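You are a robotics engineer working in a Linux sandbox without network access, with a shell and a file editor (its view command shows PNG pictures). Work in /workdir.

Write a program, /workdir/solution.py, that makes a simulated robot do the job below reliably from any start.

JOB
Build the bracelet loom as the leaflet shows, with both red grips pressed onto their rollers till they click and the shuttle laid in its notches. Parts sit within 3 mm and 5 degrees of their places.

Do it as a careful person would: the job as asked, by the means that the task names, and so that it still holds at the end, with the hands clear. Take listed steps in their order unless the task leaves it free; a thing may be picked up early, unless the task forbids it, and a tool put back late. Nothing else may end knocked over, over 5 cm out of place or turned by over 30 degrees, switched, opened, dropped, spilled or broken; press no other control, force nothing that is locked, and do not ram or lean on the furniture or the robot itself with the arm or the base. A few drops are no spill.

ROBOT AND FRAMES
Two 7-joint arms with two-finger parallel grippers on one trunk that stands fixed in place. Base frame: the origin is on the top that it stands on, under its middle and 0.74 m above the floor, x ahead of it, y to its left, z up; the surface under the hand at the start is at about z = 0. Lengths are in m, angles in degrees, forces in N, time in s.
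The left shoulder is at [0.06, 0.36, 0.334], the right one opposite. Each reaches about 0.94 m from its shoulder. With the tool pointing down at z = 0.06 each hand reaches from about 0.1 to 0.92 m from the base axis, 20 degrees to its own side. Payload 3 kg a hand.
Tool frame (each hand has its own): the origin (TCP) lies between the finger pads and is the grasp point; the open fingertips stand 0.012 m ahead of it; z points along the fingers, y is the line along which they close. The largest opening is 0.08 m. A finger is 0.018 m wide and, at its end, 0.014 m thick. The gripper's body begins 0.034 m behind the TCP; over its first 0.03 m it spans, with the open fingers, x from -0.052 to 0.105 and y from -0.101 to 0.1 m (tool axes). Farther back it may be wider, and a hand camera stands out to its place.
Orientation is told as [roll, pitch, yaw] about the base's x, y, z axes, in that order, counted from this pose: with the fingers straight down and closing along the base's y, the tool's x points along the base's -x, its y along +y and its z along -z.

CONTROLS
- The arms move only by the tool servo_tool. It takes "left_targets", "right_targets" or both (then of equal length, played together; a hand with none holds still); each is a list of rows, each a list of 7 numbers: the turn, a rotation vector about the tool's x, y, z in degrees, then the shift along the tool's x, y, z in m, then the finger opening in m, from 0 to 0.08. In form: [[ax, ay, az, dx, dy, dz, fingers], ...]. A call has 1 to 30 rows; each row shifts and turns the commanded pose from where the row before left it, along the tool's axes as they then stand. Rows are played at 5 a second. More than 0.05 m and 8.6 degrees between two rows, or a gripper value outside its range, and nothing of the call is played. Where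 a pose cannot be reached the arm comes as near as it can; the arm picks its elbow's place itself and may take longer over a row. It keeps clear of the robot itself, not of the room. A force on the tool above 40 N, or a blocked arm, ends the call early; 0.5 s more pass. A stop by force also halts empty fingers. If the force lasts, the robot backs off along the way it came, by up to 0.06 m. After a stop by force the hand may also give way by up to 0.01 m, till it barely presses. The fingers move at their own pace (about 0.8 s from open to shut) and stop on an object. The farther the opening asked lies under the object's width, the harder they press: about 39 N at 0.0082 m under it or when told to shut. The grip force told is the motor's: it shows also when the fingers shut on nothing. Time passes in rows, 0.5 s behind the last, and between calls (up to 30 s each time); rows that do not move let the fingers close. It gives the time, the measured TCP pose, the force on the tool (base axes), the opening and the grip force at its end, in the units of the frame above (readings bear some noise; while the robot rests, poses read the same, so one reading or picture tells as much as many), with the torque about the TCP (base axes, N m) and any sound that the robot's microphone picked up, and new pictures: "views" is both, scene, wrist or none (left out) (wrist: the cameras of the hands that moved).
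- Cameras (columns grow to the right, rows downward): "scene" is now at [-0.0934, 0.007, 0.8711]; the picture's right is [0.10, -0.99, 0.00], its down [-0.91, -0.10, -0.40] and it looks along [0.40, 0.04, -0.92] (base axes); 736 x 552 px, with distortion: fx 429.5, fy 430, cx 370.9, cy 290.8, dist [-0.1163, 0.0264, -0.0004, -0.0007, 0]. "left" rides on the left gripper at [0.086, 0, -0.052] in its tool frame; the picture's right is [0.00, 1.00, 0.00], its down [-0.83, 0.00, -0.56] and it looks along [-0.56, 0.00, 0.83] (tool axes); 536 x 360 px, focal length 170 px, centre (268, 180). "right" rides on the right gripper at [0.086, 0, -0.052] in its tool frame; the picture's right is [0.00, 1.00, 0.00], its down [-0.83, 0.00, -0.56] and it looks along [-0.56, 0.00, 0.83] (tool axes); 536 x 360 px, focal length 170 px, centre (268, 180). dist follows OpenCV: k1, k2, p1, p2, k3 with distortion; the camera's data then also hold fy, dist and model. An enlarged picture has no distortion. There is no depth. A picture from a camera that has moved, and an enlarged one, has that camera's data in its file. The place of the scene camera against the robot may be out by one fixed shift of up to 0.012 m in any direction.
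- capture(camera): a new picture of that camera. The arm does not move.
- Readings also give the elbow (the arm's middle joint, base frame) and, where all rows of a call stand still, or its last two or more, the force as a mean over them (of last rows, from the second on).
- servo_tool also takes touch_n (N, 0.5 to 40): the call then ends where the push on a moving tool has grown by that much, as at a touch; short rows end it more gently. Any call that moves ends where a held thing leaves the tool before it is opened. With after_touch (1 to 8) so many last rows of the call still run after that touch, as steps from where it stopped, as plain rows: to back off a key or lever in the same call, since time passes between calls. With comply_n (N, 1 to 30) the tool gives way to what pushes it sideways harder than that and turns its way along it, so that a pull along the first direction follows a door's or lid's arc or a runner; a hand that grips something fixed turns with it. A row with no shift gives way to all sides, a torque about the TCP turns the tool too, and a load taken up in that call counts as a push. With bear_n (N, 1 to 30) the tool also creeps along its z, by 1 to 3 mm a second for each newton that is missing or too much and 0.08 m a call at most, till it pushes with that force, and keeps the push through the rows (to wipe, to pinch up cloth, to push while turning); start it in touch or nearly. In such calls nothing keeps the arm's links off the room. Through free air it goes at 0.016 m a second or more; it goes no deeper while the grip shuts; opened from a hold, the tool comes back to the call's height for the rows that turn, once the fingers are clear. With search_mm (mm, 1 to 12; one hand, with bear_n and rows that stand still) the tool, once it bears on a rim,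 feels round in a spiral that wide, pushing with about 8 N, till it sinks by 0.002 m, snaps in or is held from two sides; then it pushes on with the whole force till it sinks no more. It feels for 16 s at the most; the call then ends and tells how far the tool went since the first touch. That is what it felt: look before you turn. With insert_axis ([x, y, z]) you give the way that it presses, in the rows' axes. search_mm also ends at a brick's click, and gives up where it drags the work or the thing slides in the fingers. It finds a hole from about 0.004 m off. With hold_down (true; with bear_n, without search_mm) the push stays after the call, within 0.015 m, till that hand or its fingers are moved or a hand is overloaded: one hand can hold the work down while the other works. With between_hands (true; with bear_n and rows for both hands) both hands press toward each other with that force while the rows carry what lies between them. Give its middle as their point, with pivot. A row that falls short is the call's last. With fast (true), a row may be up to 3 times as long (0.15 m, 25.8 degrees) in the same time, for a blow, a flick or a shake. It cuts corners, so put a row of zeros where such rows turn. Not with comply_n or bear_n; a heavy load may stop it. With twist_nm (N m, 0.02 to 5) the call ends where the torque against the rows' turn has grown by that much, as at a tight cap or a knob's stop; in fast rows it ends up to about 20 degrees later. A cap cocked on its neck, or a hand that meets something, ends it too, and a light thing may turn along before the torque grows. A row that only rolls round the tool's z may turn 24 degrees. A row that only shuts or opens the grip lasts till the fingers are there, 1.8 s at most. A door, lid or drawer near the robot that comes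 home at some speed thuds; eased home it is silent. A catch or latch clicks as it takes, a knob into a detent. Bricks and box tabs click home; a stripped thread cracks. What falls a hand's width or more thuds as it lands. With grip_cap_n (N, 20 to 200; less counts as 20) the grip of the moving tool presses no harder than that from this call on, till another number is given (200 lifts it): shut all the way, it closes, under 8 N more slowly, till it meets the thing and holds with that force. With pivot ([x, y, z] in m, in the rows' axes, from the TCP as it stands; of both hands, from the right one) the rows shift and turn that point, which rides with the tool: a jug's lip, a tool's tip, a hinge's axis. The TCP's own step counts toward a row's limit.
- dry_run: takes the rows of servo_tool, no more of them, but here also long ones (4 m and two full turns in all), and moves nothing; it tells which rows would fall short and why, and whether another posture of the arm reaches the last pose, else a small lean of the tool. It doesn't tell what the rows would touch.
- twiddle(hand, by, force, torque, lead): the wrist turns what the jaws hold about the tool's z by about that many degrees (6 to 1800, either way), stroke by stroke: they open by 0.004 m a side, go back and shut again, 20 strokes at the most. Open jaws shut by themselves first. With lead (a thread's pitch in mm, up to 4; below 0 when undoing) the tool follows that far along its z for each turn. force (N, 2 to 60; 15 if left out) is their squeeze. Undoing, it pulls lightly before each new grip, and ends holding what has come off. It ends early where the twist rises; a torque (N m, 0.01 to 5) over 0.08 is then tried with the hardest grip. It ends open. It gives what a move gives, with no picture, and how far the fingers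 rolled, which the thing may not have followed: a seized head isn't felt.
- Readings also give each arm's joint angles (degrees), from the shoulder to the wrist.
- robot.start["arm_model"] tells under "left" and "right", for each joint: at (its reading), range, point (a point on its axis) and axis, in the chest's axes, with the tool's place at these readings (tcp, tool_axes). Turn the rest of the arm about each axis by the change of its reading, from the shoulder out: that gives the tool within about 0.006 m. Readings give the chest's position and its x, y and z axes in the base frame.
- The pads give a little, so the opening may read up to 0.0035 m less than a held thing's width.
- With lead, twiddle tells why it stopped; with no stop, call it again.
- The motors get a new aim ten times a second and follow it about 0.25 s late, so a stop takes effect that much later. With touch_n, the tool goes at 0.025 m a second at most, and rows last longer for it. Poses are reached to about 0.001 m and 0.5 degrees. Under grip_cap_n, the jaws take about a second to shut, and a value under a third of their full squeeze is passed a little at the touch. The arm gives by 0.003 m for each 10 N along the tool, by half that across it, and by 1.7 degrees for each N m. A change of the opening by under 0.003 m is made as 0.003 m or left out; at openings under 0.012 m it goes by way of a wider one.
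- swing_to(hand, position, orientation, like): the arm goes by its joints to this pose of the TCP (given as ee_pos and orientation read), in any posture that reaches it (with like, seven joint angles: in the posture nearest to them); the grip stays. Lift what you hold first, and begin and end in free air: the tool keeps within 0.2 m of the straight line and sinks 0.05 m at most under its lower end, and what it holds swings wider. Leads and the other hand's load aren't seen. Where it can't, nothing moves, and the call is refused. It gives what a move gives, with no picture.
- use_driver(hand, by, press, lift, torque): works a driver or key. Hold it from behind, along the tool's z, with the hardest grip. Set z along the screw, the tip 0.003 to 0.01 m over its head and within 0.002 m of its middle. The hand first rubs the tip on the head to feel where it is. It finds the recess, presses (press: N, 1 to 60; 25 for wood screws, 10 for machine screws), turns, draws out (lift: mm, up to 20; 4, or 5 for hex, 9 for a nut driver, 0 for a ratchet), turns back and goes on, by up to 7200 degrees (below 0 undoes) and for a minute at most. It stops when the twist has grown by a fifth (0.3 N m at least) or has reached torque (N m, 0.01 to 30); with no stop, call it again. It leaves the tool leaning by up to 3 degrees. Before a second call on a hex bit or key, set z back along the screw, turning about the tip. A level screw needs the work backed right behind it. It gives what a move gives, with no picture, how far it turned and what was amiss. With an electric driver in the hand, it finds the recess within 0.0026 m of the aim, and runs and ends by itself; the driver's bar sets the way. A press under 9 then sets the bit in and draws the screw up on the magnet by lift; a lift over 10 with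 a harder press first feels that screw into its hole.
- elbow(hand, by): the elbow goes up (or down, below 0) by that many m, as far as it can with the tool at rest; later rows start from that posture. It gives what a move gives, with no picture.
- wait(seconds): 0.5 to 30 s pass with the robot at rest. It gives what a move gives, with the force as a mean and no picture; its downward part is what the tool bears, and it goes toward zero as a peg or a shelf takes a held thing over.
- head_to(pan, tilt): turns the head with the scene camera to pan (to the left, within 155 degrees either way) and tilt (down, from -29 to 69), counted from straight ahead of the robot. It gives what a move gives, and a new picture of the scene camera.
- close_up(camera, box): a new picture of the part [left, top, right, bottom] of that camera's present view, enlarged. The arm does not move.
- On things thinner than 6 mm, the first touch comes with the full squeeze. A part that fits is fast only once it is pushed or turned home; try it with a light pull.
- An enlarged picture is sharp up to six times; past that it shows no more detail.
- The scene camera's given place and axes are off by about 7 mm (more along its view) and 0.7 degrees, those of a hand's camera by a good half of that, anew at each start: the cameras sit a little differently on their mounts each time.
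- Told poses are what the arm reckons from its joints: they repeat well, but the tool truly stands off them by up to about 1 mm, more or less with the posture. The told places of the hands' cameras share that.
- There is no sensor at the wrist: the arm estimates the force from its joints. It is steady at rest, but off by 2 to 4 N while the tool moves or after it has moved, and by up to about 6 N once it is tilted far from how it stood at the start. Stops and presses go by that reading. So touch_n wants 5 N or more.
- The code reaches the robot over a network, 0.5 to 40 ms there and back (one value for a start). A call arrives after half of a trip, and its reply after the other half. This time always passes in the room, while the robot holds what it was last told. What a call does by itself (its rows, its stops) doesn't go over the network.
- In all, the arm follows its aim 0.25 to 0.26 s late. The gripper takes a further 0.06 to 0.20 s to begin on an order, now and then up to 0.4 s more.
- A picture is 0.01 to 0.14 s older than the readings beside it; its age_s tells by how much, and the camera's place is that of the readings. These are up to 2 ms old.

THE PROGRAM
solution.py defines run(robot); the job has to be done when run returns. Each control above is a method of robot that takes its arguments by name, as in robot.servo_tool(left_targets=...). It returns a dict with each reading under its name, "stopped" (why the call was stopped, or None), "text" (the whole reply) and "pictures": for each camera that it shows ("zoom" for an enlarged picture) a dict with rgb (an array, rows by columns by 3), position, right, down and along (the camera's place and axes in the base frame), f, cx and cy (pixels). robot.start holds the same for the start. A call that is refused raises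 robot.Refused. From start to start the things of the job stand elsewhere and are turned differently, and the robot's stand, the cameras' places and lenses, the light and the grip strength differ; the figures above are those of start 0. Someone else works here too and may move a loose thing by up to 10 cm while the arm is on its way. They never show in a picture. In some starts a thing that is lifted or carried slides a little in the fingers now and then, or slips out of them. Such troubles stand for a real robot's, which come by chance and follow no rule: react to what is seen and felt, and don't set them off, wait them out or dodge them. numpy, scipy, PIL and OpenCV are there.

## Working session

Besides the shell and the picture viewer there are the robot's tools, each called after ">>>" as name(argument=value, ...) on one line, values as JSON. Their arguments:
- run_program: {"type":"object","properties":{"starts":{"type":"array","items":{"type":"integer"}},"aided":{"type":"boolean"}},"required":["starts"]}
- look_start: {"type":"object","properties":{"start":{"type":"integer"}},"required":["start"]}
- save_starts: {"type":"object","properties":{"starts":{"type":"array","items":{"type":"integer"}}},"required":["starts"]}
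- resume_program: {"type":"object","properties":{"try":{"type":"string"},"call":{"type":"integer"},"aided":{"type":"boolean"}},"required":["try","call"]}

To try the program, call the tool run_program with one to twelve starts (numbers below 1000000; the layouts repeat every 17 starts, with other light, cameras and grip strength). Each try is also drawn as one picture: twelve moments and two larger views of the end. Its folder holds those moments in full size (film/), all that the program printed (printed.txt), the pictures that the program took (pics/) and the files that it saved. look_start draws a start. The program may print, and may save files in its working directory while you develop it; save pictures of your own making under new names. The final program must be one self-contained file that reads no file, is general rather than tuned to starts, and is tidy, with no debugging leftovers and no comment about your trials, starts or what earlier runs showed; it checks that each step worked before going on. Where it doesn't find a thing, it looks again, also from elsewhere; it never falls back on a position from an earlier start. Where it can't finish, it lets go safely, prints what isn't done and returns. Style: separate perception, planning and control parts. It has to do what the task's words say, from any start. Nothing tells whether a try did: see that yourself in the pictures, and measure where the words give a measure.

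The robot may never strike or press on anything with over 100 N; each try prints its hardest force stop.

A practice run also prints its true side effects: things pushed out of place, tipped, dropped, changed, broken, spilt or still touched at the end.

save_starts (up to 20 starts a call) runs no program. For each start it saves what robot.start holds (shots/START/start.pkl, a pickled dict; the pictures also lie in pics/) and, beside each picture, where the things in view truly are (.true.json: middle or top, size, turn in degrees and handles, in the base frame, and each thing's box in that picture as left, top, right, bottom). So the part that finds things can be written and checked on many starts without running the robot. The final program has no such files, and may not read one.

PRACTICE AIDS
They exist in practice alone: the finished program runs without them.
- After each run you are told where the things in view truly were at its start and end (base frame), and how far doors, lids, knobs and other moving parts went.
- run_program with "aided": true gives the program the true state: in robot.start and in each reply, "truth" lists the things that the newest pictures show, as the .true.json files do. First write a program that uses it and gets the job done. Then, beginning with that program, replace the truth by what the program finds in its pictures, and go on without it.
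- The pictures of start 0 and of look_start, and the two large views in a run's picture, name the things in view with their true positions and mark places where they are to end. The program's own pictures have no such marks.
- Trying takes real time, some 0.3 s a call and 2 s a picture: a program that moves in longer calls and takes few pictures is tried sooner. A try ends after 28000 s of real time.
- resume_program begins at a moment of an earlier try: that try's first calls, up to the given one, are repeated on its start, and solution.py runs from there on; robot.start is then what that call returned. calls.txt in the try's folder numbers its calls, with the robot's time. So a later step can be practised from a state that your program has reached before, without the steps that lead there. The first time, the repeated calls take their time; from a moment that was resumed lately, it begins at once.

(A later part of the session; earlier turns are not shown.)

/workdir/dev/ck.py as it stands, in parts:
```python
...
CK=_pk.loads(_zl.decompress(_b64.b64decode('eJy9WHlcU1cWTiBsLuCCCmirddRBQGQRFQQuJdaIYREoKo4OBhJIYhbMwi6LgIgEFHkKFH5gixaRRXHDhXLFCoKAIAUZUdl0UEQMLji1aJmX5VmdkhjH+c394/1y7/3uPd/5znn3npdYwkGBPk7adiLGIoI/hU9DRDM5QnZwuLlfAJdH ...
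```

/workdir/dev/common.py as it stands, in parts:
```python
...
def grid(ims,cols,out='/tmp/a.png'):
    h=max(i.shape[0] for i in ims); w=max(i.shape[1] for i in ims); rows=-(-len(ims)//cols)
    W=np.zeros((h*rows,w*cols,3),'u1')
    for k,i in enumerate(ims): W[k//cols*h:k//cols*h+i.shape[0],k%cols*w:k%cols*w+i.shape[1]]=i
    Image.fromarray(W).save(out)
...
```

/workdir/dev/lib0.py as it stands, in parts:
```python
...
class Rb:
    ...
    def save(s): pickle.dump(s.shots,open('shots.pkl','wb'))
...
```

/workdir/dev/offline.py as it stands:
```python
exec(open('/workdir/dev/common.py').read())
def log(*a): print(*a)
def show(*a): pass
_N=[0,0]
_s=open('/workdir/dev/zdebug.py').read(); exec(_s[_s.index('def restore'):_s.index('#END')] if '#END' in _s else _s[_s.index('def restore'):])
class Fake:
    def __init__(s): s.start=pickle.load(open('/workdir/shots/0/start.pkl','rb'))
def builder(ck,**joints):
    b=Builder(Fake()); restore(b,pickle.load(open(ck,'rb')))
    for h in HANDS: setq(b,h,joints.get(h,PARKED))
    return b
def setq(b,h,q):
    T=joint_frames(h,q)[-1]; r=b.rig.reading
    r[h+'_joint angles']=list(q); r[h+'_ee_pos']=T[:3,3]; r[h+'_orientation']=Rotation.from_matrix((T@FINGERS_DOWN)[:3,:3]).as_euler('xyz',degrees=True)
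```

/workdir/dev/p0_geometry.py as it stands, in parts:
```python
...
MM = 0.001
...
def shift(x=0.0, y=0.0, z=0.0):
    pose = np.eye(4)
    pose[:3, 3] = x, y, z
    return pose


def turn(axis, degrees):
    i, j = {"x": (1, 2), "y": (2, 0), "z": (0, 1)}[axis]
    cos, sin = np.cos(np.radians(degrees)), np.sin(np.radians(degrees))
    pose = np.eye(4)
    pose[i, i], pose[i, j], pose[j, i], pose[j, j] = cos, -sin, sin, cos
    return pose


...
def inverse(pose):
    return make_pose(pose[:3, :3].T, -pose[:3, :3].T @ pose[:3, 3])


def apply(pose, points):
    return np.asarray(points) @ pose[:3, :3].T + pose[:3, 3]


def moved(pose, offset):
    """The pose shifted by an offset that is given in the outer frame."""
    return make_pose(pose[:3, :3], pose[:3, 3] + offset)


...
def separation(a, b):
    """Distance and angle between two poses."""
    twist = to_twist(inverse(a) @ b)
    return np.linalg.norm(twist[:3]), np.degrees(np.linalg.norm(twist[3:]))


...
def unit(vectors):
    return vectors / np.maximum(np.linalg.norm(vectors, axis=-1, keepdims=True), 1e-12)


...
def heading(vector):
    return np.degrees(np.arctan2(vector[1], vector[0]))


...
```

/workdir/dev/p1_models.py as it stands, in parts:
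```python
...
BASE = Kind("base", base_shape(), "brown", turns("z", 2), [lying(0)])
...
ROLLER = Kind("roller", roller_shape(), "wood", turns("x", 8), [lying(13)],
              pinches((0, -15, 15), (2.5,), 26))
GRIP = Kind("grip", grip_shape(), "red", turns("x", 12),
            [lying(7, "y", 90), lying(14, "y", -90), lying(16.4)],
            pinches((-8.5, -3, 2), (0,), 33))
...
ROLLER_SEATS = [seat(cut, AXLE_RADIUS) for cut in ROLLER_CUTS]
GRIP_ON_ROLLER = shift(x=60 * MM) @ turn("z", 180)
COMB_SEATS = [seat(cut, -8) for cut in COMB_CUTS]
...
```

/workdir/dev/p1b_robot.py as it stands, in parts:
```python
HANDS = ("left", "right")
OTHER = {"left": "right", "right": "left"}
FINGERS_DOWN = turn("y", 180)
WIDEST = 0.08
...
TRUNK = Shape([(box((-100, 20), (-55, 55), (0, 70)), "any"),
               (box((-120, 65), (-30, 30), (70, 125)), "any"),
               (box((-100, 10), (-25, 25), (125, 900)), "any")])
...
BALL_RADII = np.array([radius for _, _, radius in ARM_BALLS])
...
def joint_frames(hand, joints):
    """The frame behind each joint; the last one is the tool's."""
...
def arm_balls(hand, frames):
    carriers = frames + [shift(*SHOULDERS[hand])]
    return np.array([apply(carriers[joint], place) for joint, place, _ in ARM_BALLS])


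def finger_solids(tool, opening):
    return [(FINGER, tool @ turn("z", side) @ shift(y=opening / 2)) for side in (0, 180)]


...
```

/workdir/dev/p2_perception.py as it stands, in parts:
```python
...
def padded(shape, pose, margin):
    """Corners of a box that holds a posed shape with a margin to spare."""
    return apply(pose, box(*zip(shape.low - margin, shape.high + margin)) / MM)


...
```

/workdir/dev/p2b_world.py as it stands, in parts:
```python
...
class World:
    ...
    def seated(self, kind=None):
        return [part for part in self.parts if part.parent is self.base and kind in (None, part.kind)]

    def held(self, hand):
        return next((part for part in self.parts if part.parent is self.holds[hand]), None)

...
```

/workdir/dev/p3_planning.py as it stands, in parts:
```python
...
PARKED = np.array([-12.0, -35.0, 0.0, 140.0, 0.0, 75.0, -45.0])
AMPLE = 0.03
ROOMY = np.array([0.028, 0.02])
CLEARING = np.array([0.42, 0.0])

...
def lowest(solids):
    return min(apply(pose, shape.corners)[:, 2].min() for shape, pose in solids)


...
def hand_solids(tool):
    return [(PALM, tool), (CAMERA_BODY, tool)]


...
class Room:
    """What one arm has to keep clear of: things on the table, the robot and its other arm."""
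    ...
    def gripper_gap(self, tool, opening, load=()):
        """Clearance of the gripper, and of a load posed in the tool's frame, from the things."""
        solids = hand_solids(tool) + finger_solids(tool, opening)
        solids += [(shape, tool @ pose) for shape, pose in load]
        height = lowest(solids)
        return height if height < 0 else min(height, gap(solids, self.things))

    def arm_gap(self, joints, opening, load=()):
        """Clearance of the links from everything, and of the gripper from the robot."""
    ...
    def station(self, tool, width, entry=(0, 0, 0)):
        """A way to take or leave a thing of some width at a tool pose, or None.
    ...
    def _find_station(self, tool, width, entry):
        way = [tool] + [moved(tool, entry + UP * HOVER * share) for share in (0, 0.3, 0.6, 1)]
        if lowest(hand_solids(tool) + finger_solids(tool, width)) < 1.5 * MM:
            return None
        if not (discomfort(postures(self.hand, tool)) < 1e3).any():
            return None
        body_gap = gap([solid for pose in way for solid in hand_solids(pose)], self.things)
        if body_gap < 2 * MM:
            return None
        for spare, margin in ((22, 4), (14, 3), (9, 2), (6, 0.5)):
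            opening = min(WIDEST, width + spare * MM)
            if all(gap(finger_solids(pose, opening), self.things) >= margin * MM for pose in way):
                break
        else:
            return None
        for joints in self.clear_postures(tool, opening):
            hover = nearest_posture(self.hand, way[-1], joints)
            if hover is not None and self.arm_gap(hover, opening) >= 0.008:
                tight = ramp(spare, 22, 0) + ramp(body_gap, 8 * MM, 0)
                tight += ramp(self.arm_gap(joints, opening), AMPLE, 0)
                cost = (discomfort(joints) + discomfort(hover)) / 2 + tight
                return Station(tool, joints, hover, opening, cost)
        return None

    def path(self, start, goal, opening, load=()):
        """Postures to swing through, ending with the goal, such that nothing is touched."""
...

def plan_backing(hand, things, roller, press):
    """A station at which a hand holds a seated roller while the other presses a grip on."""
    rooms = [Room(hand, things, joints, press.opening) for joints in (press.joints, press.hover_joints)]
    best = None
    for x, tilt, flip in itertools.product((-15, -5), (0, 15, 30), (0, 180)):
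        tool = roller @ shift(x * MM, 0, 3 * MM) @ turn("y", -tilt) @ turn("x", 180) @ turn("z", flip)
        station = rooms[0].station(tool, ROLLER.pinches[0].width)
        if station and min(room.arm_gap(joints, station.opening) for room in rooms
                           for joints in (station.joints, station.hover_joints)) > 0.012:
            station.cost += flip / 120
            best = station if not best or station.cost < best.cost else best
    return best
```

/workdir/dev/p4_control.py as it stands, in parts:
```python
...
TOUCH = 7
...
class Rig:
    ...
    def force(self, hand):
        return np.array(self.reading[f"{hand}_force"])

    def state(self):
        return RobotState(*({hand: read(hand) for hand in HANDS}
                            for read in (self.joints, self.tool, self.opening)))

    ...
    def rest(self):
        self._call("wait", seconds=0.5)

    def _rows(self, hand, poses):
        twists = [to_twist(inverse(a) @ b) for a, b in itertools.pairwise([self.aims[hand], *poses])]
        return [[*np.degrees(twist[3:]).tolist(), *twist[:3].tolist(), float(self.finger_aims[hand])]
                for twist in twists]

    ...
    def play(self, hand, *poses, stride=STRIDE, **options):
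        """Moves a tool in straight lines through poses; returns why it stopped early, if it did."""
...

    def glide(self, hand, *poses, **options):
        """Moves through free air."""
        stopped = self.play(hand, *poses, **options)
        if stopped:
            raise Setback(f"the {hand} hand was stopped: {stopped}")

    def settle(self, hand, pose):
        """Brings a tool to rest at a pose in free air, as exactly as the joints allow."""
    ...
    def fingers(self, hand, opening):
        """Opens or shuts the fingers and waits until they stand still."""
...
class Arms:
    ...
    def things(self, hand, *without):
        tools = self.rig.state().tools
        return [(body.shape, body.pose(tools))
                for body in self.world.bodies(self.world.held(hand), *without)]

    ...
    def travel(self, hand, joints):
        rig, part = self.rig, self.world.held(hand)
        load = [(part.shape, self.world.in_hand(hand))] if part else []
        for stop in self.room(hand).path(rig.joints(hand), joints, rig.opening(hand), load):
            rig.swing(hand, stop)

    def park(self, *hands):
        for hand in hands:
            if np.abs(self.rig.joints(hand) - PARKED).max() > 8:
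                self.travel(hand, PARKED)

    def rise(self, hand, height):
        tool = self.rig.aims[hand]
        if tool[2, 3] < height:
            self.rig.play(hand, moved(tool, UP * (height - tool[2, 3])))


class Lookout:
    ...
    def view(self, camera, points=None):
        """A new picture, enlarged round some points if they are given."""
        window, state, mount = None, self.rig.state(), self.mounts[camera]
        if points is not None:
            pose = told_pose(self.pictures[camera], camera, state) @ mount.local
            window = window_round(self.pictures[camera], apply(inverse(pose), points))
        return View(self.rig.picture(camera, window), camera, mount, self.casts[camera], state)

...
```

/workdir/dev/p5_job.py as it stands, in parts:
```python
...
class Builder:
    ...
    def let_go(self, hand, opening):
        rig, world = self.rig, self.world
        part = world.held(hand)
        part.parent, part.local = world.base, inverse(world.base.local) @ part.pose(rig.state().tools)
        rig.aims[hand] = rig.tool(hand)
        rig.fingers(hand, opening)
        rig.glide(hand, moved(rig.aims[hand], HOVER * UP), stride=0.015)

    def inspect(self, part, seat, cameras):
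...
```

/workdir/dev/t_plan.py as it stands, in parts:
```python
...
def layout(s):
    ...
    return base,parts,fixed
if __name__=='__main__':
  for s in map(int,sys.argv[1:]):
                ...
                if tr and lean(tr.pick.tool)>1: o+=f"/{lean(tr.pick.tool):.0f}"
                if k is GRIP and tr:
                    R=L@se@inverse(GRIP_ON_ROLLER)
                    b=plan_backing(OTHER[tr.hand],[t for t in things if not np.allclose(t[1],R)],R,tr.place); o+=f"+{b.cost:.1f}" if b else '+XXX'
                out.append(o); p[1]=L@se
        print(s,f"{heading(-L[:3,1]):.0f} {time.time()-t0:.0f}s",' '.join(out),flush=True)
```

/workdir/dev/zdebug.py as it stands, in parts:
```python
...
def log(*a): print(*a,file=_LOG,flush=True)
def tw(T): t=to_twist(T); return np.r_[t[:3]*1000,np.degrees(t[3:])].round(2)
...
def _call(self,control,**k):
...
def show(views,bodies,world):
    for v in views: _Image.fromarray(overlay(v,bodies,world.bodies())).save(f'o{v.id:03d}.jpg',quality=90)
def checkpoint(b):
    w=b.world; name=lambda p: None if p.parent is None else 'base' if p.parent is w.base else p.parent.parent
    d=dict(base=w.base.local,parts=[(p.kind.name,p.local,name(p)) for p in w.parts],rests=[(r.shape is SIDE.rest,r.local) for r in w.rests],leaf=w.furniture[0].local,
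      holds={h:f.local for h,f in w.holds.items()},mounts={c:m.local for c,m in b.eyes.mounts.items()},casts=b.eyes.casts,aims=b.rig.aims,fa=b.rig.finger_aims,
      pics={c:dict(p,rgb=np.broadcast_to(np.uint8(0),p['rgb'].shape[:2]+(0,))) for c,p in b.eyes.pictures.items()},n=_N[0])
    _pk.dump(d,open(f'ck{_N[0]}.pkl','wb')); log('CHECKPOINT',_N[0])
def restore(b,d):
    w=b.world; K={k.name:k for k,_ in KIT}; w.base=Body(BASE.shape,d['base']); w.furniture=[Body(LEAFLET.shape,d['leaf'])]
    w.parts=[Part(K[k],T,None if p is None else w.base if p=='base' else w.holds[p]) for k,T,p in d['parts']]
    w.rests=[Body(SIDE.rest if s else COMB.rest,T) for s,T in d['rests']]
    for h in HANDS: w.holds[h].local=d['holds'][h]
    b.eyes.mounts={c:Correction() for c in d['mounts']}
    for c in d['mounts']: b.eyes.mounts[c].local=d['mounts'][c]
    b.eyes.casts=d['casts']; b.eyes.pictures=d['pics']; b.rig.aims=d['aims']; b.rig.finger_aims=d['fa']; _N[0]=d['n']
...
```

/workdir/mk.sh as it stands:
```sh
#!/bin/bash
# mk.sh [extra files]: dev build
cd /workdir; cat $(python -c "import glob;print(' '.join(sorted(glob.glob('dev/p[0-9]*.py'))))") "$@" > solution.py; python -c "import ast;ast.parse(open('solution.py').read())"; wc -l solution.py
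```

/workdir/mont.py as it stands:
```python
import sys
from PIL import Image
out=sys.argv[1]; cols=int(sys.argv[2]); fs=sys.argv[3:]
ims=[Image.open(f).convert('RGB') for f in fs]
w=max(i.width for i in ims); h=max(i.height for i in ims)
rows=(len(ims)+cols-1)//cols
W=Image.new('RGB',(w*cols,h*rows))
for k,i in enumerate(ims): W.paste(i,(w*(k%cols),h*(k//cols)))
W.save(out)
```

>>> resume_program(try="017_start20", call=193, aided=true)

```text
start 20: the program ran to its end; ended at 267 s after 19 calls; force stops 0; side effects: loom side is still touched; loom knob is still touched; picture: runs/018_start20/film.png
truly, at the start (base frame, m): loom base middle [0.233, 0.06, 0.011], turned 76.0 degrees; loom side middle [0.418, 0.403, 0.04], turned -100.0 degrees; warp roller middle [0.413, -0.329, 0.013], turned -80.0 degrees; warp comb middle [0.322, -0.223, 0.022], turned -86.0 degrees; loom side middle [0.482, 0.392, 0.04], turned -100.0 degrees; warp roller middle [0.301, -0.42, 0.013], turned -70.0 degrees; warp comb middle [0.372, -0.219, 0.022], turned -86.0 degrees; heddle middle [0.427, -0.216, 0.042], turned -86.0 degrees; shuttle middle [0.243, 0.286, 0.009], turned 146.0 degrees; roller grip middle [0.414, -0.086, 0.011], turned 111.0 degrees; roller grip middle [0.341, -0.499, 0.011], turned -50.0 degrees; leaflet middle [0.634, 0.05, 0.133], turned -90.0 degrees; parts rest middle [0.375, -0.219, 0.009], turned -86.0 degrees; parts rest middle [0.45, 0.397, 0.014], turned -100.0 degrees
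truly, at the end (base frame, m): loom base middle [0.227, 0.063, 0.011], turned 73.0 degrees; loom side middle [0.269, 0.051, 0.044], turned 73.0 degrees; warp roller middle [0.2, -0.039, 0.058], turned 74.0 degrees; warp comb middle [0.322, -0.223, 0.022], turned -86.0 degrees; loom side middle [0.181, 0.076, 0.044], turned 73.0 degrees; warp roller middle [0.26, 0.162, 0.058], turned 74.0 degrees; warp comb middle [0.372, -0.219, 0.022], turned -86.0 degrees; heddle middle [0.427, -0.216, 0.042], turned -86.0 degrees; shuttle middle [0.243, 0.286, 0.009], turned 146.0 degrees; roller grip middle [0.255, -0.054, 0.057], turned -105.0 degrees; roller grip middle [0.341, -0.499, 0.011], turned -50.0 degrees; parts rest middle [0.375, -0.219, 0.009], turned -86.0 degrees; leaflet middle [0.634, 0.05, 0.133], turned -90.0 degrees; parts rest middle [0.448, 0.398, 0.014], turned -100.0 degrees
```

```bash
cd /workdir; cat > last.sh <<'EOF'
#!/bin/bash
# last.sh [run]: short log of a run
R=${1:-$(ls -d /workdir/runs/* | tail -1)}
grep -E "^[^ ]|STOP|REFUSED|\} *$" $R/log.txt | sed 's/np.float64//g' | cut -c1-${W:-260}
EOF
cat > sheet.sh <<'EOF'
#!/bin/bash
# sheet.sh cols files...
python /workdir/mont.py /tmp/a.png "$@"; python -c "
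from PIL import Image; i=Image.open('/tmp/a.png'); w=min(i.width,${PX:-1600}); i.resize((w,int(w*i.height/i.width)),Image.LANCZOS).save('/tmp/a.png')"
EOF
chmod +x *.sh; R=$(ls -d runs/* | tail -1); ./last.sh; ./sheet.sh 3 $R/o*.jpg
```

```text
0 [-0.4 -5.4 -0. ] [-0.216 -0.776  0.601]
1 [ 0.1 -3.3 -0.1] [-0.24  -0.68   0.301]
[('base', [0.233, 0.06, 0.011], 76.0, 0), ('side', [0.277, 0.049, 0.044], 76.0, 0), ('ller', [0.214, -0.043, 0.057], 76.0, 90), ('side', [0.189, 0.071, 0.044], 76.0, 0), ('grip', [0.272, -0.058, 0.057], -105.0, 90)]
2 [ 0.3 -1.1 -0.1] [-0.774 -0.608  1.1  ]
3 [-0.3  0.5 -0.1] [ 0.124 -0.896  1.001]
[('base', [0.233, 0.06, 0.011], 76.0, 0), ('side', [0.277, 0.049, 0.044], 76.0, 0), ('ller', [0.212, -0.043, 0.057], 76.0, 90), ('side', [0.189, 0.071, 0.044], 76.0, 0), ('grip', [0.268, -0.057, 0.057], -105.0, 90)]
4 [ 0.1  2.5 -0.1] [ 0.251 -2.205  1.302]
5 [0.3 3.4 0.2] [-0.98  -3.859  0.803]
[('base', [0.233, 0.06, 0.011], 76.0, 0), ('side', [0.276, 0.049, 0.044], 76.0, 1), ('ller', [0.21, -0.042, 0.058], 76.0, 90), ('side', [0.187, 0.072, 0.044], 76.0, 5), ('grip', [0.266, -0.056, 0.057], -105.0, 90)]
6 [0.3 5.  0.7] [-1.463 -4.395  1.003]
7 [-0.1  7.   0.4] [-1.119 -5.751  1.605]
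[('base', [0.231, 0.061, 0.011], 75.0, 0), ('side', [0.274, 0.05, 0.044], 75.0, 2), ('ller', [0.207, -0.041, 0.058], 75.0, 90), ('side', [0.185, 0.073, 0.044], 75.0, 5), ('grip', [0.263, -0.055, 0.057], -105.0, 90)]
8 [-0.2  8.9  0.4] [-1.673 -6.819  2.606]
9 [-0.5 10.3  0.6] [-3.785 -6.22   3.704]
[('base', [0.229, 0.061, 0.011], 74.0, 0), ('side', [0.271, 0.05, 0.044], 74.0, 2), ('ller', [0.203, -0.04, 0.058], 75.0, 90), ('side', [0.183, 0.074, 0.044], 74.0, 5), ('grip', [0.259, -0.055, 0.057], -105.0, 90)]
10 [-0.1 12.   0.5] [-4.173 -6.318  4.304]
11 [-0.3 13.9  0.3] [-3.059 -5.83   2.904]
[('base', [0.227, 0.063, 0.011], 73.0, 0), ('side', [0.269, 0.051, 0.044], 73.0, 2), ('ller', [0.2, -0.039, 0.058], 74.0, 90), ('side', [0.181, 0.076, 0.044], 73.0, 5), ('grip', [0.255, -0.054, 0.057], -105.0, 90)]
```

View /tmp/a.png

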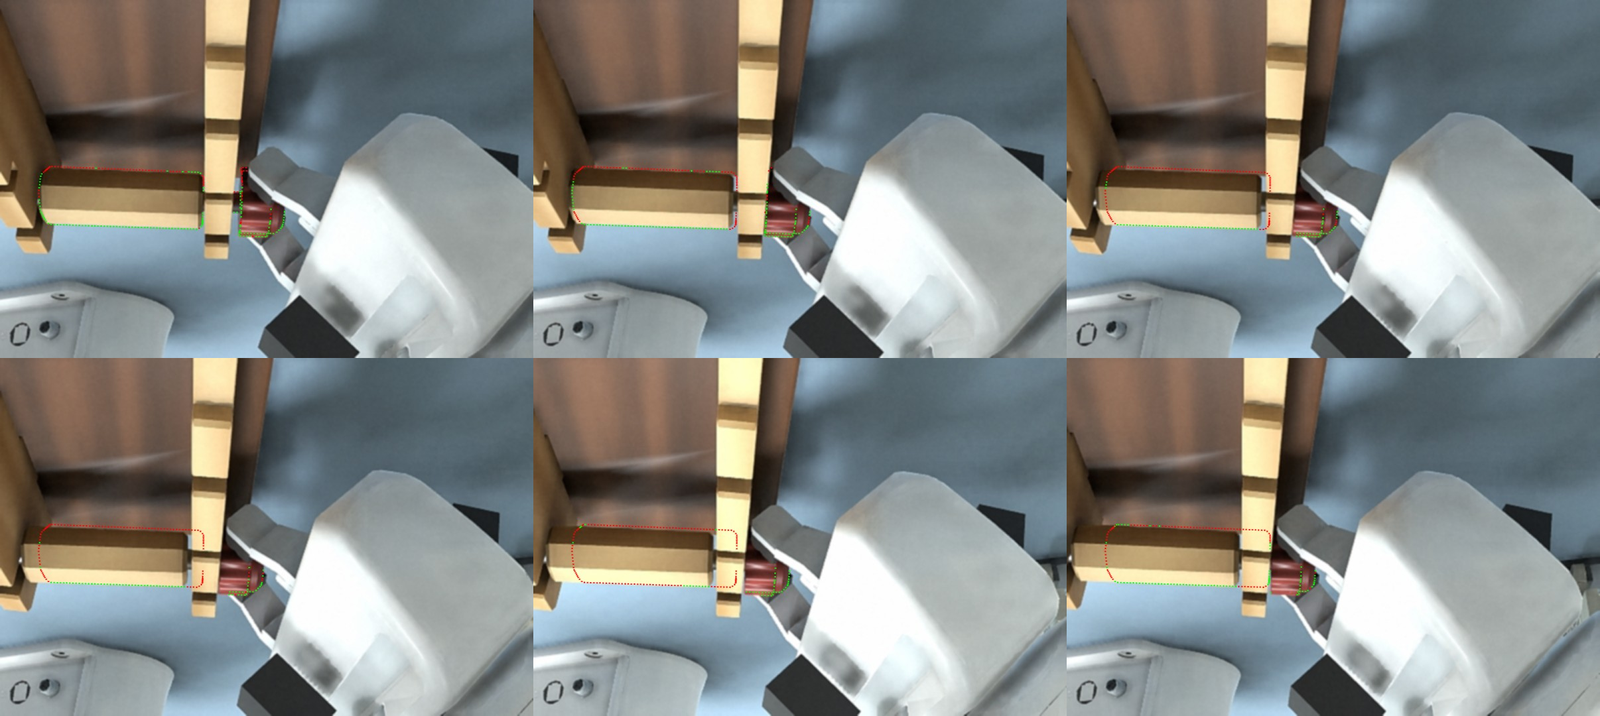

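```bash
cd /workdir; python - <<'EOF'
s=open('dev/p3_planning.py').read()
s=s[:s.index("def plan_backing")]+'''def pushing_tools(point, direction):
    """Costs and poses of a tool whose shut fingertips touch a point, to push it in a level direction."""
    tips = np.vstack([apply(pose, shape.pieces[0]) for shape, pose in finger_solids(np.eye(4), 0)])
    for back, aside, roll in itertools.product((15, 30, 5, 45), (0, -20, 20, -40, 40), range(0, 360, 90)):
        tool = (turn("z", heading(direction)) @ turn("x", aside) @ turn("y", -back) @ FINGERS_DOWN
                @ turn("z", roll))
        corners = apply(tool, tips)
        foremost = corners[corners @ direction > (corners @ direction).max() - 1.5 * MM]
        yield abs(back - 20) / 30 + (aside / 35) ** 2 + roll % 180 / 90, moved(tool, point - foremost.mean(axis=0))


def plan_squeeze(things, ends):
    """For each hand a station just off one of two ends, to push them together; or None."""
    along = unit(ends[1] - ends[0])
    pairs = []
    for hands in (HANDS, HANDS[::-1]):
        options = []
        for hand, end, direction in zip(hands, ends, (along, -along)):
            room = Room(hand, things)
            stations = [(cost, room.station(tool, None))
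                        for cost, tool in pushing_tools(end - STAND_OFF * direction, direction)]
            options.append([(cost + station.cost, station) for cost, station in stations if station])
        pairs += [(a[0] + b[0], dict(zip(hands, (a[1], b[1])))) for a, b in itertools.product(*options)]
    for cost, pair in sorted(pairs, key=lambda pair: pair[0]):
        left, right = pair["left"], pair["right"]
        if all(Room("left", [], other, 0).arm_gap(joints, 0) > 0.022
               for joints in (left.joints, left.hover_joints) for other in (right.joints, right.hover_joints)):
            return cost, pair
    return None
'''
s=s.replace("AMPLE = 0.03\n","AMPLE = 0.03\nSTAND_OFF = 6 * MM\n")
s=s.replace("""        if lowest(hand_solids(tool) + finger_solids(tool, width)) < 1.5 * MM:""","""        if lowest(hand_solids(tool) + finger_solids(tool, width or 0)) < 1.5 * MM:""")
s=s.replace("""opening = min(WIDEST, width + spare * MM)""","""opening = min(WIDEST, width + spare * MM) if width else 0""")
open('dev/p3_planning.py','w').write(s)
s=open('dev/p4_control.py').read()
s=s.replace('''    def glide(self''','''    def nudge(self, offsets):
        """Shifts both tools at once by a little and lets them come to rest."""
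        rows = {}
        for hand, offset in offsets.items():
            aim = moved(self.aims[hand], offset)
            rows[f"{hand}_targets"], self.aims[hand] = self._rows(hand, [aim] * 3), aim
        stopped = self._call("servo_tool", **rows)["stopped"]
        if stopped:
            self.aims = self.state().tools
        return stopped

    def glide(self''')
open('dev/p4_control.py','w').write(s)
s=open('dev/p1_models.py').read()
s=s.replace("shift(x=60 * MM)","shift(x=61.5 * MM)")
open('dev/p1_models.py','w').write(s)
s=open('dev/t_plan.py').read()
s=s.replace('''                if k is GRIP and tr:
                    R=L@se@inverse(GRIP_ON_ROLLER)
                    b=plan_backing(OTHER[tr.hand],[t for t in things if not np.allclose(t[1],R)],R,tr.place); o+=f"+{b.cost:.1f}" if b else '+XXX'
''','''                if k is GRIP:
                    R=L@se@inverse(GRIP_ON_ROLLER)
                    b=plan_squeeze(things+[(GRIP.shape,L@se)],apply(R,[(.0755,0,0),(-.053,0,0)])); o+=f"+{b[0]:.1f}" if b else '+XXX'
''')
open('dev/t_plan.py','w').write(s)
EOF
cat > dev/e9.py <<'EOF'
def run(robot):
    b=Builder(robot); rig,w=b.rig,b.world
    restore(b,CK)
    seat=ROLLER_SEATS[0]@GRIP_ON_ROLLER; h='right'; o='left'; part=w.held(h)
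    roller=min(w.seated(ROLLER),key=lambda r:separation(r.local,ROLLER_SEATS[0])[0])
    d=w.base.local[:3,1]
    rig.play(h,moved(rig.aims[h],.0165*d),stride=.002,touch_n=6)
    b.let_go(h,.055)
    b.inspect(part,seat,[h,o])
    b.arms.park(o,h)
    R=w.base.local@ROLLER_SEATS[0]; ends=apply(R,[(.0755,0,0),(-.053,0,0)])
    cost,pair=plan_squeeze(b.arms.things(h),ends); dirs=dict(zip(pair,(d,-d)))
    for x in pair: rig.fingers(x,0); b.arms.travel(x,pair[x].hover_joints)
    for x in pair: rig.glide(x,pair[x].tool,touch_n=TOUCH); rig.settle(x,moved(pair[x].tool,.004*dirs[x]))
    checkpoint(b)
    for k in range(12):
        rig.nudge({x:.001*dirs[x] for x in pair})
        log(k,*[(((rig.tool(x)-pair[x].tool)[:3,3]@w.base.local[:3,:3]*1000).round(1).tolist(),(rig.force(x)@w.base.local[:3,:3]).round(1).tolist()) for x in pair])
        done=abs(rig.force(h)@d)>27
        if k%3==2 or done:
            show([b.eyes.view(x,padded(ROLLER.shape,R,.035)) for x in pair],[part,roller],w)
            log([(t['name'][-4:],t['centre'],t['yaw'],t['tilt']) for t in rig.truth if t['name'][-4:] in('base','grip','side','ller') and abs(t['centre'][1])<.1])
        if done: break
    rig.nudge({x:(pair[x].tool-rig.aims[x])[:3,3] for x in pair})
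    for x in pair: b.arms.rise(x,.13)
    b.inspect(part,seat,[h,o])
    b.arms.park(o,h); checkpoint(b)
EOF
./mk.sh dev/zdebug.py dev/ck.py dev/e9.py; (python dev/t_plan.py 0 1 2 3 4 5 6 7 8 > /tmp/p1.txt 2>&1 &) ; python dev/t_plan.py 9 10 11 12 13 14 15 16 > /tmp/p2.txt 2>&1; sleep 20; cat /tmp/p1.txt /tmp/p2.txt
```

```text
1753 solution.py
0 86 16s si:l0.5 si:l0.8 ro:l0.6 ro:r3.8/15 gr:r7.1/30+1.1 gr:r10.5/45+7.4 co:l1.7 co:r3.6 he:l0.4 sh:XXX
0 -94 19s si:r0.7 si:l0.2 ro:r2.3/15 ro:r1.0/15 gr:XXX+6.3 gr:XXX+1.1 co:r3.8/15 co:r2.2 he:l0.7 sh:XXX
1 176 13s si:l0.2 si:l0.2 ro:r2.2/15 ro:r0.7 gr:r8.2/45+1.2 gr:l9.0/30+1.0 co:l1.9 co:l2.5 he:l0.6 sh:XXX
1 -4 10s si:l0.6 si:l0.8 ro:r3.1/15 ro:r0.2 gr:XXX+1.1 gr:XXX+1.4 co:l2.0 co:r2.2 he:l0.6 sh:XXX
2 83 11s si:l0.1 si:l0.6/15 ro:l0.4 ro:r0.4 gr:l5.9/30+0.6 gr:XXX+2.9 co:l1.6 co:r2.1 he:l0.4 sh:r2.0
2 -97 19s si:l0.8/15 si:l0.1 ro:r2.6/15 ro:l0.5 gr:l5.7/45+3.7 gr:l6.3/30+0.6 co:r1.6 co:l2.1 he:r0.3 sh:r2.0
3 -14 14s si:l1.2/15 si:l0.2 ro:l1.7/15 ro:r2.5/15 gr:r5.2/45+2.4 gr:r5.1/45+1.8 co:l1.8 co:r2.2 he:l0.5 sh:r2.5
3 166 18s si:l0.2 si:l1.2/15 ro:r1.9 ro:r2.3/15 gr:XXX+2.0 gr:XXX+XXX co:l3.5/15 co:r2.1 he:l0.9 sh:r3.1
4 97 15s si:l1.4 si:l0.3 ro:r2.6 ro:r12.4/30 gr:XXX+1.2 gr:XXX+XXX co:l2.0 co:l2.7 he:l0.9 sh:l3.5
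4 -83 12s si:l0.8/15 si:l0.4 ro:XXX ro:r0.7/15 gr:XXX+XXX gr:XXX+1.1 co:l2.1 co:l2.5 he:l0.9 sh:l3.4
5 -168 10s si:l0.1 si:l0.1 ro:r0.9 ro:r0.5 gr:r8.4/45+0.9 gr:l6.9/30+1.0 co:l2.0 co:l2.2 he:l0.4 sh:r1.8
5 12 13s si:l0.2 si:l0.8 ro:r0.7 ro:r0.6 gr:XXX+0.9 gr:XXX+1.0 co:l2.1 co:l2.2 he:l0.4 sh:r1.9
6 -80 15s si:l1.1/15 si:l0.2 ro:XXX ro:r0.9/15 gr:l5.7/45+4.0 gr:XXX+0.9 co:l2.0 co:r2.0 he:l0.4 sh:XXX
6 100 17s si:l1.3/15 si:l0.2 ro:r0.6 ro:XXX gr:l6.1/45+0.9 gr:r8.7/45+4.5 co:l1.7 co:r2.2 he:l0.4 sh:XXX
7 -173 12s si:l0.9/15 si:l0.4 ro:r1.6/15 ro:r0.8/15 gr:XXX+1.4 gr:r8.9/45+1.2 co:r1.9 co:r2.0 he:l0.6 sh:r2.3
7 7 11s si:l1.9/15 si:l0.8 ro:l0.7 ro:r1.1/15 gr:XXX+1.2 gr:r5.2/45+1.2 co:l2.1 co:r2.1 he:l0.5 sh:r2.4
8 -152 16s si:l0.4 si:l0.6 ro:r3.1/15 ro:r5.0/30 gr:XXX+3.6 gr:XXX+1.8 co:l2.3 co:l2.5 he:l0.8 sh:r1.7
9 -37 19s si:r1.5/15 si:r0.8 ro:l1.9 ro:r5.9/30 gr:XXX+XXX gr:r5.2/45+1.4 co:l2.3 co:l2.3 he:l0.5 sh:XXX
9 143 24s si:r1.4 si:r1.0 ro:l1.4 ro:XXX gr:XXX+1.4 gr:XXX+XXX co:l1.9 co:l2.4 he:l0.5 sh:XXX
10 -71 16s si:r0.6 si:l0.4 ro:l2.1 ro:r3.2/30 gr:XXX+XXX gr:r5.5/45+1.1 co:l2.3 co:r2.0 he:l0.8 sh:r2.0
10 109 15s si:r0.8 si:l0.2 ro:l1.0 ro:l4.5/15 gr:r9.1/30+1.4 gr:XXX+6.3 co:r1.5 co:l2.7 he:l0.7 sh:r2.1
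11 54 11s si:r1.2/15 si:l0.1 ro:l1.2 ro:r1.2/15 gr:XXX+1.5 gr:l6.9/30+1.4 co:l1.8 co:r2.1 he:l0.4 sh:XXX
11 -126 17s si:r1.1/15 si:l0.2 ro:l1.4 ro:r1.0/15 gr:l9.1/45+1.9 gr:XXX+0.9 co:l1.8 co:r2.0 he:l0.4 sh:XXX
12 91 19s si:l0.4 si:l0.3 ro:r1.2 ro:r5.3/15 gr:XXX+1.3 gr:XXX+XXX co:r6.4/30 co:l5.1 he:l1.3/15 sh:XXX
12 -89 19s si:l0.5 si:l0.4 ro:r3.9/15 ro:r0.9 gr:XXX+XXX gr:l6.6/45+1.2 co:r7.7/30 co:l4.8 he:l1.3/15 sh:r5.7
13 145 5s si:r0.5 si:l0.2 ro:r2.3/15 ro:r1.1 gr:r7.5/30+1.7 co:l1.8 co:l2.4 he:l0.5 sh:r1.9
13 -35 7s si:r0.5 si:l0.7 ro:r2.5/15 ro:r1.1 gr:XXX+0.8 co:l1.9 co:l2.3 he:l0.5 sh:r1.9
14 -179 15s si:r0.9 si:l3.1/15 ro:l1.4/15 ro:r0.2 gr:XXX+1.3 gr:XXX+1.6 co:l2.2 co:l2.3 he:l0.4 sh:XXX
14 1 12s si:r1.5 si:l3.3/15 ro:l0.7 ro:r0.3 gr:XXX+1.7 gr:XXX+1.3 co:l1.8 co:l2.7 he:l0.4 sh:XXX
15 -105 15s si:r0.6 si:l0.2 ro:r2.0 ro:r0.7/15 gr:l8.9/45+3.1 gr:r7.0/45+0.9 co:r1.8 co:l2.3 he:r1.0/15 sh:r1.6
15 75 13s si:r0.6 si:l0.2 ro:r1.4/15 ro:r2.2/15 gr:r5.9/45+0.8 gr:r6.5/45+3.8 co:r1.7 co:l2.4 he:r1.0/15 sh:r1.6
16 -155 10s si:l0.2 si:l0.2 ro:l0.7 ro:l1.9 gr:r12.1/45+1.0 gr:l6.7/30+1.3 co:l1.7 co:r2.0 he:l0.3 sh:r3.2
16 25 11s si:l0.6 si:l0.8 ro:l0.6 ro:l1.9 gr:XXX+2.1 gr:XXX+0.9 co:l1.7 co:r2.0 he:l0.4 sh:r3.3
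```

>>> resume_program(try="017_start20", call=193, aided=true)

```text
start 20: the program crashed; ended at 273 s after 11 calls; force stops 0; side effects: none; picture: runs/019_start20/film.png
truly, at the start (base frame, m): loom base middle [0.233, 0.06, 0.011], turned 76.0 degrees; loom side middle [0.418, 0.403, 0.04], turned -100.0 degrees; warp roller middle [0.413, -0.329, 0.013], turned -80.0 degrees; warp comb middle [0.322, -0.223, 0.022], turned -86.0 degrees; loom side middle [0.482, 0.392, 0.04], turned -100.0 degrees; warp roller middle [0.301, -0.42, 0.013], turned -70.0 degrees; warp comb middle [0.372, -0.219, 0.022], turned -86.0 degrees; heddle middle [0.427, -0.216, 0.042], turned -86.0 degrees; shuttle middle [0.243, 0.286, 0.009], turned 146.0 degrees; roller grip middle [0.414, -0.086, 0.011], turned 111.0 degrees; roller grip middle [0.341, -0.499, 0.011], turned -50.0 degrees; leaflet middle [0.634, 0.05, 0.133], turned -90.0 degrees; parts rest middle [0.375, -0.219, 0.009], turned -86.0 degrees; parts rest middle [0.45, 0.397, 0.014], turned -100.0 degrees
truly, at the end (base frame, m): loom base middle [0.233, 0.06, 0.011], turned 76.0 degrees; loom side middle [0.277, 0.049, 0.044], turned 76.0 degrees; warp roller middle [0.213, -0.043, 0.057], turned 76.0 degrees; warp comb middle [0.322, -0.223, 0.022], turned -86.0 degrees; loom side middle [0.189, 0.071, 0.044], turned 76.0 degrees; warp roller middle [0.264, 0.16, 0.057], turned 76.0 degrees; warp comb middle [0.372, -0.219, 0.022], turned -86.0 degrees; heddle middle [0.427, -0.216, 0.042], turned -86.0 degrees; shuttle middle [0.243, 0.286, 0.009], turned 146.0 degrees; roller grip middle [0.27, -0.057, 0.057], turned -104.0 degrees; roller grip middle [0.341, -0.499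, 0.011], turned -50.0 degrees; parts rest middle [0.375, -0.219, 0.009], turned -86.0 degrees; leaflet middle [0.634, 0.05, 0.133], turned -90.0 degrees
Traceback (most recent call last):
  File "solution.py", line 1739, in run
    for x in pair: rig.fingers(x,0); b.arms.travel(x,pair[x].hover_joints)
                                     ~~~~~~~~~~~~~^^^^^^^^^^^^^^^^^^^^^^^^
  File "solution.py", line 1453, in travel
    for stop in self.room(hand).path(rig.joints(hand), joints, rig.opening(hand), load):
                ~~~~~~~~~~~~~~~~~~~~^^^^^^^^^^^^^^^^^^^^^^^^^^^^^^^^^^^^^^^^^^^^^^^^^^^
  File "solution.py", line 1151, in path
    raise Setback(f"no clear way for the {self.hand} arm")
<run_path>.Setback: no clear way for the right arm
```

```bash
cd /workdir; R=$(ls -d runs/* | tail -1); ./last.sh; ./sheet.sh 3 $(ls $R/o*.jpg | tail -6)
```

```text
reckoned [ 0.62 -0.18 -0.09  0.07 -0.19 -0.08]
INSPECT grip [ 0.9   0.27 -0.04  1.26  0.09 -0.62] [(0.79), (0.72)]
```

View /tmp/a.png

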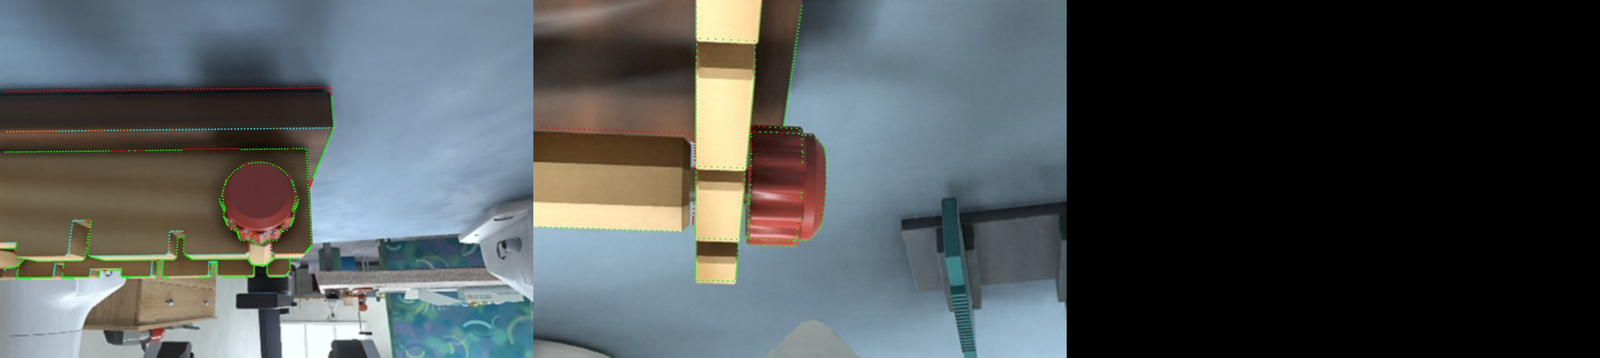

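```bash
cd /workdir; cat > /tmp/t1.py <<'EOF'
exec(open('/workdir/dev/offline.py').read())
b=builder('runs/017_start20/ck193.pkl'); w=b.world
p=w.held('right'); p.parent=w.base; p.local=ROLLER_SEATS[0]@GRIP_ON_ROLLER
R=w.base.local@ROLLER_SEATS[0]; ends=apply(R,[(.0755,0,0),(-.053,0,0)])
t=time.time(); cost,pair=plan_squeeze(b.arms.things('left'),ends); print(time.time()-t)
for x in pair: print(x,pair[x].joints,pair[x].hover_joints,tw(pair[x].tool@FINGERS_DOWN))
a,c=list(pair)
for a,c in ((a,c),(c,a)):
    room=Room(c,b.arms.things(c),pair[a].hover_joints,0)
    t=time.time()
    print([round(room.arm_gap(q,0)*1000) for q in np.linspace(PARKED,pair[c].hover_joints,20)],(time.time()-t)/20)
    t=time.time()
    print([round(room.gripper_gap(joint_frames(c,q)[-1],0)*1000) for q in np.linspace(PARKED,pair[c].hover_joints,20)],(time.time()-t)/20)
    t=time.time()
    try: print(room.path(PARKED,pair[c].hover_joints,0))
    except Setback as e: print(e)
    print(time.time()-t)
EOF
python /tmp/t1.py
```

```text
3.524052143096924
left [  27.741   39.381   25.084  111.447   11.38    69.231 -149.   ] [  28.254   30.373   24.577  112.703   15.104   76.211 -149.   ] [298.88 -65.11  59.25  63.77  -7.97 153.96]
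right [ 40.62   10.519  27.318 161.022 -48.055  13.167 -51.   ] [ 57.765  -8.765  20.494 166.102  -5.092  22.395 -83.   ] [142.   -25.26  56.71  -7.23   0.9  165.6 ]
[30, 30, 30, 30, 30, 30, 30, 11, -14, -34, -55, -78, -76, -52, -15, -2, -5, 7, 8, 16] 0.0009623885154724122
[30, 30, 30, 30, 30, 30, 30, 30, 30, 30, 30, 30, 30, 30, 30, 30, 30, 30, 30, 30] 0.00038820505142211914
no clear way for the right arm
2.4152886867523193
[30, 30, 30, 30, 30, 30, 30, 30, 30, 30, 30, 30, 30, 30, 30, 30, 30, 30, 30, 30] 0.0007531285285949707
[30, 30, 30, 30, 30, 30, 30, 30, 30, 30, 30, 30, 30, 30, 30, 30, 30, 30, 30, 30] 0.00041103363037109375
[[  28.254   30.373   24.577  112.703   15.104   76.211 -149.   ]]
0.1513662338256836
```

```bash
cd /workdir; cat > dev/t_map.py <<'EOF'
exec(open('dev/t_plan.py').read().split("if __name__")[0])
def draw(solids,label):
    im=np.full((330,520,3),235,'u1'); P=lambda p:np.c_[260-p[:,1]*400,290-p[:,0]*400]
    for sh,T,c in solids:
        for pc in sh.pieces: cv2.fillConvexPoly(im,(cv2.convexHull(P(apply(T,pc)).astype('f4'))[:,0]*16).astype('i4'),c,cv2.LINE_AA,4)
    for h in HANDS:
        for b,r in zip(arm_balls(h,joint_frames(h,PARKED))[:2],BALL_RADII): cv2.circle(im,tuple(P(b[None])[0].astype(int).tolist()),int(r*400),(90,90,90),1)
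    cv2.putText(im,label,(5,20),0,.6,(0,0,0),1); cv2.rectangle(im,(0,0),(519,329),(0,0,0)); return im
COL=dict(wood=(200,150,60),red=(220,0,0),teal=(0,140,140),white=(255,255,255),pink=(230,90,170))
if __name__=='__main__':
  ims=[]
  for s in map(int,sys.argv[1:]):
    base,parts,fixed=layout(s)
    ims.append(draw([(a,b,(150,150,150)) for a,b in fixed]+[(TRUNK,np.eye(4),(40,40,40)),(BASE.shape,base,(120,70,40))]+[(k.shape,T,COL[k.colour]) for k,T in parts],f"{s} {base[:2,3]}"))
  grid(ims,3)
EOF
python dev/t_map.py 0 1 4 6 8 9 10 11 12 13 14 16
```

```text
(no output)
```

View /tmp/a.png

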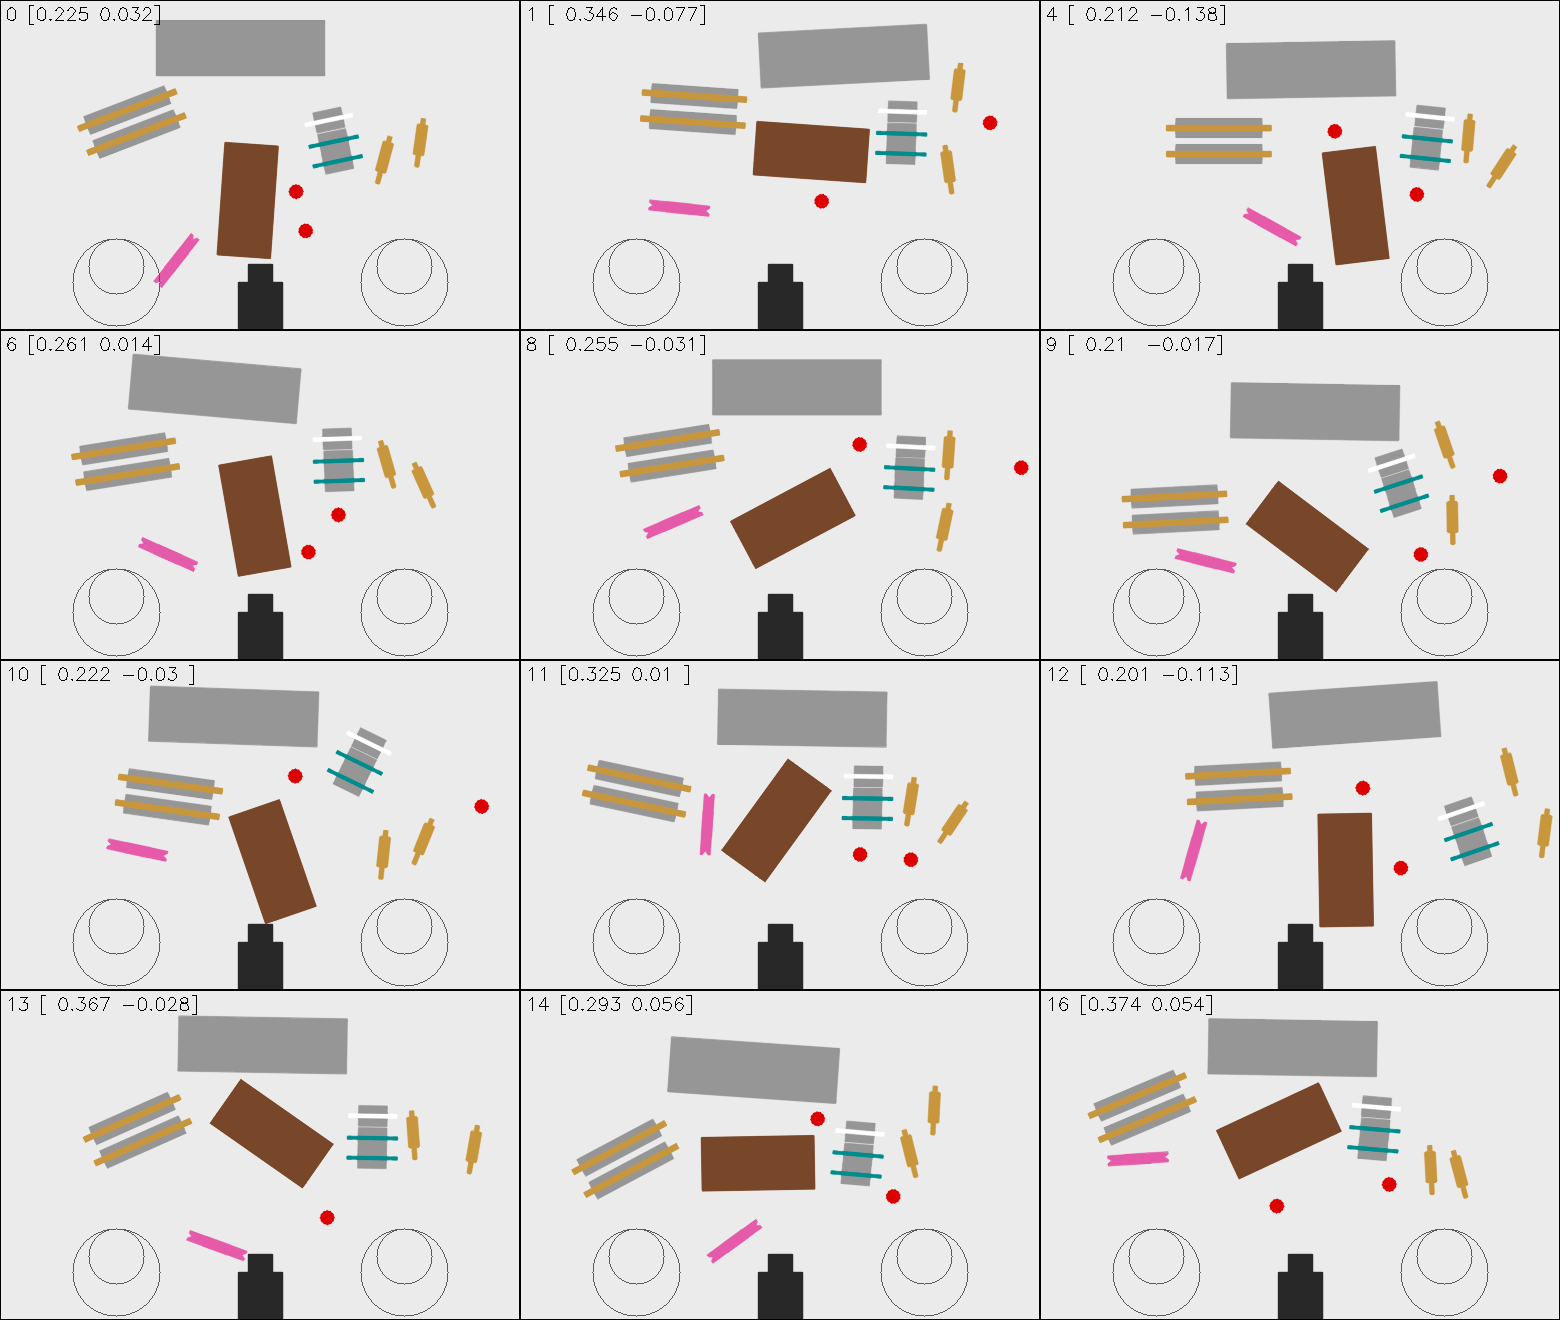

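```bash
cd /workdir; sed -i 's/for x in pair: rig.fingers(x,0)/for x in list(pair)[::-1]: rig.fingers(x,0)/' dev/e9.py; ./mk.sh dev/zdebug.py dev/ck.py dev/e9.py
```

```text
1753 solution.py
```

>>> resume_program(try="017_start20", call=193, aided=true)

```text
start 20: the program ran to its end; ended at 310 s after 46 calls; force stops 0; side effects: none; picture: runs/020_start20/film.png
truly, at the start (base frame, m): loom base middle [0.233, 0.06, 0.011], turned 76.0 degrees; loom side middle [0.418, 0.403, 0.04], turned -100.0 degrees; warp roller middle [0.413, -0.329, 0.013], turned -80.0 degrees; warp comb middle [0.322, -0.223, 0.022], turned -86.0 degrees; loom side middle [0.482, 0.392, 0.04], turned -100.0 degrees; warp roller middle [0.301, -0.42, 0.013], turned -70.0 degrees; warp comb middle [0.372, -0.219, 0.022], turned -86.0 degrees; heddle middle [0.427, -0.216, 0.042], turned -86.0 degrees; shuttle middle [0.243, 0.286, 0.009], turned 146.0 degrees; roller grip middle [0.414, -0.086, 0.011], turned 111.0 degrees; roller grip middle [0.341, -0.499, 0.011], turned -50.0 degrees; leaflet middle [0.634, 0.05, 0.133], turned -90.0 degrees; parts rest middle [0.375, -0.219, 0.009], turned -86.0 degrees; parts rest middle [0.45, 0.397, 0.014], turned -100.0 degrees
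truly, at the end (base frame, m): loom base middle [0.233, 0.06, 0.011], turned 76.0 degrees; loom side middle [0.277, 0.05, 0.044], turned 76.0 degrees; warp roller middle [0.215, -0.043, 0.057], turned 76.0 degrees; warp comb middle [0.322, -0.223, 0.022], turned -86.0 degrees; loom side middle [0.19, 0.071, 0.044], turned 76.0 degrees; warp roller middle [0.264, 0.16, 0.057], turned 76.0 degrees; warp comb middle [0.372, -0.219, 0.022], turned -86.0 degrees; heddle middle [0.427, -0.216, 0.042], turned -86.0 degrees; shuttle middle [0.243, 0.286, 0.009], turned 146.0 degrees; roller grip middle [0.269, -0.057, 0.057], turned -104.0 degrees; roller grip middle [0.341, -0.499, 0.011], turned -50.0 degrees; parts rest middle [0.448, 0.398, 0.014], turned -100.0 degrees
```

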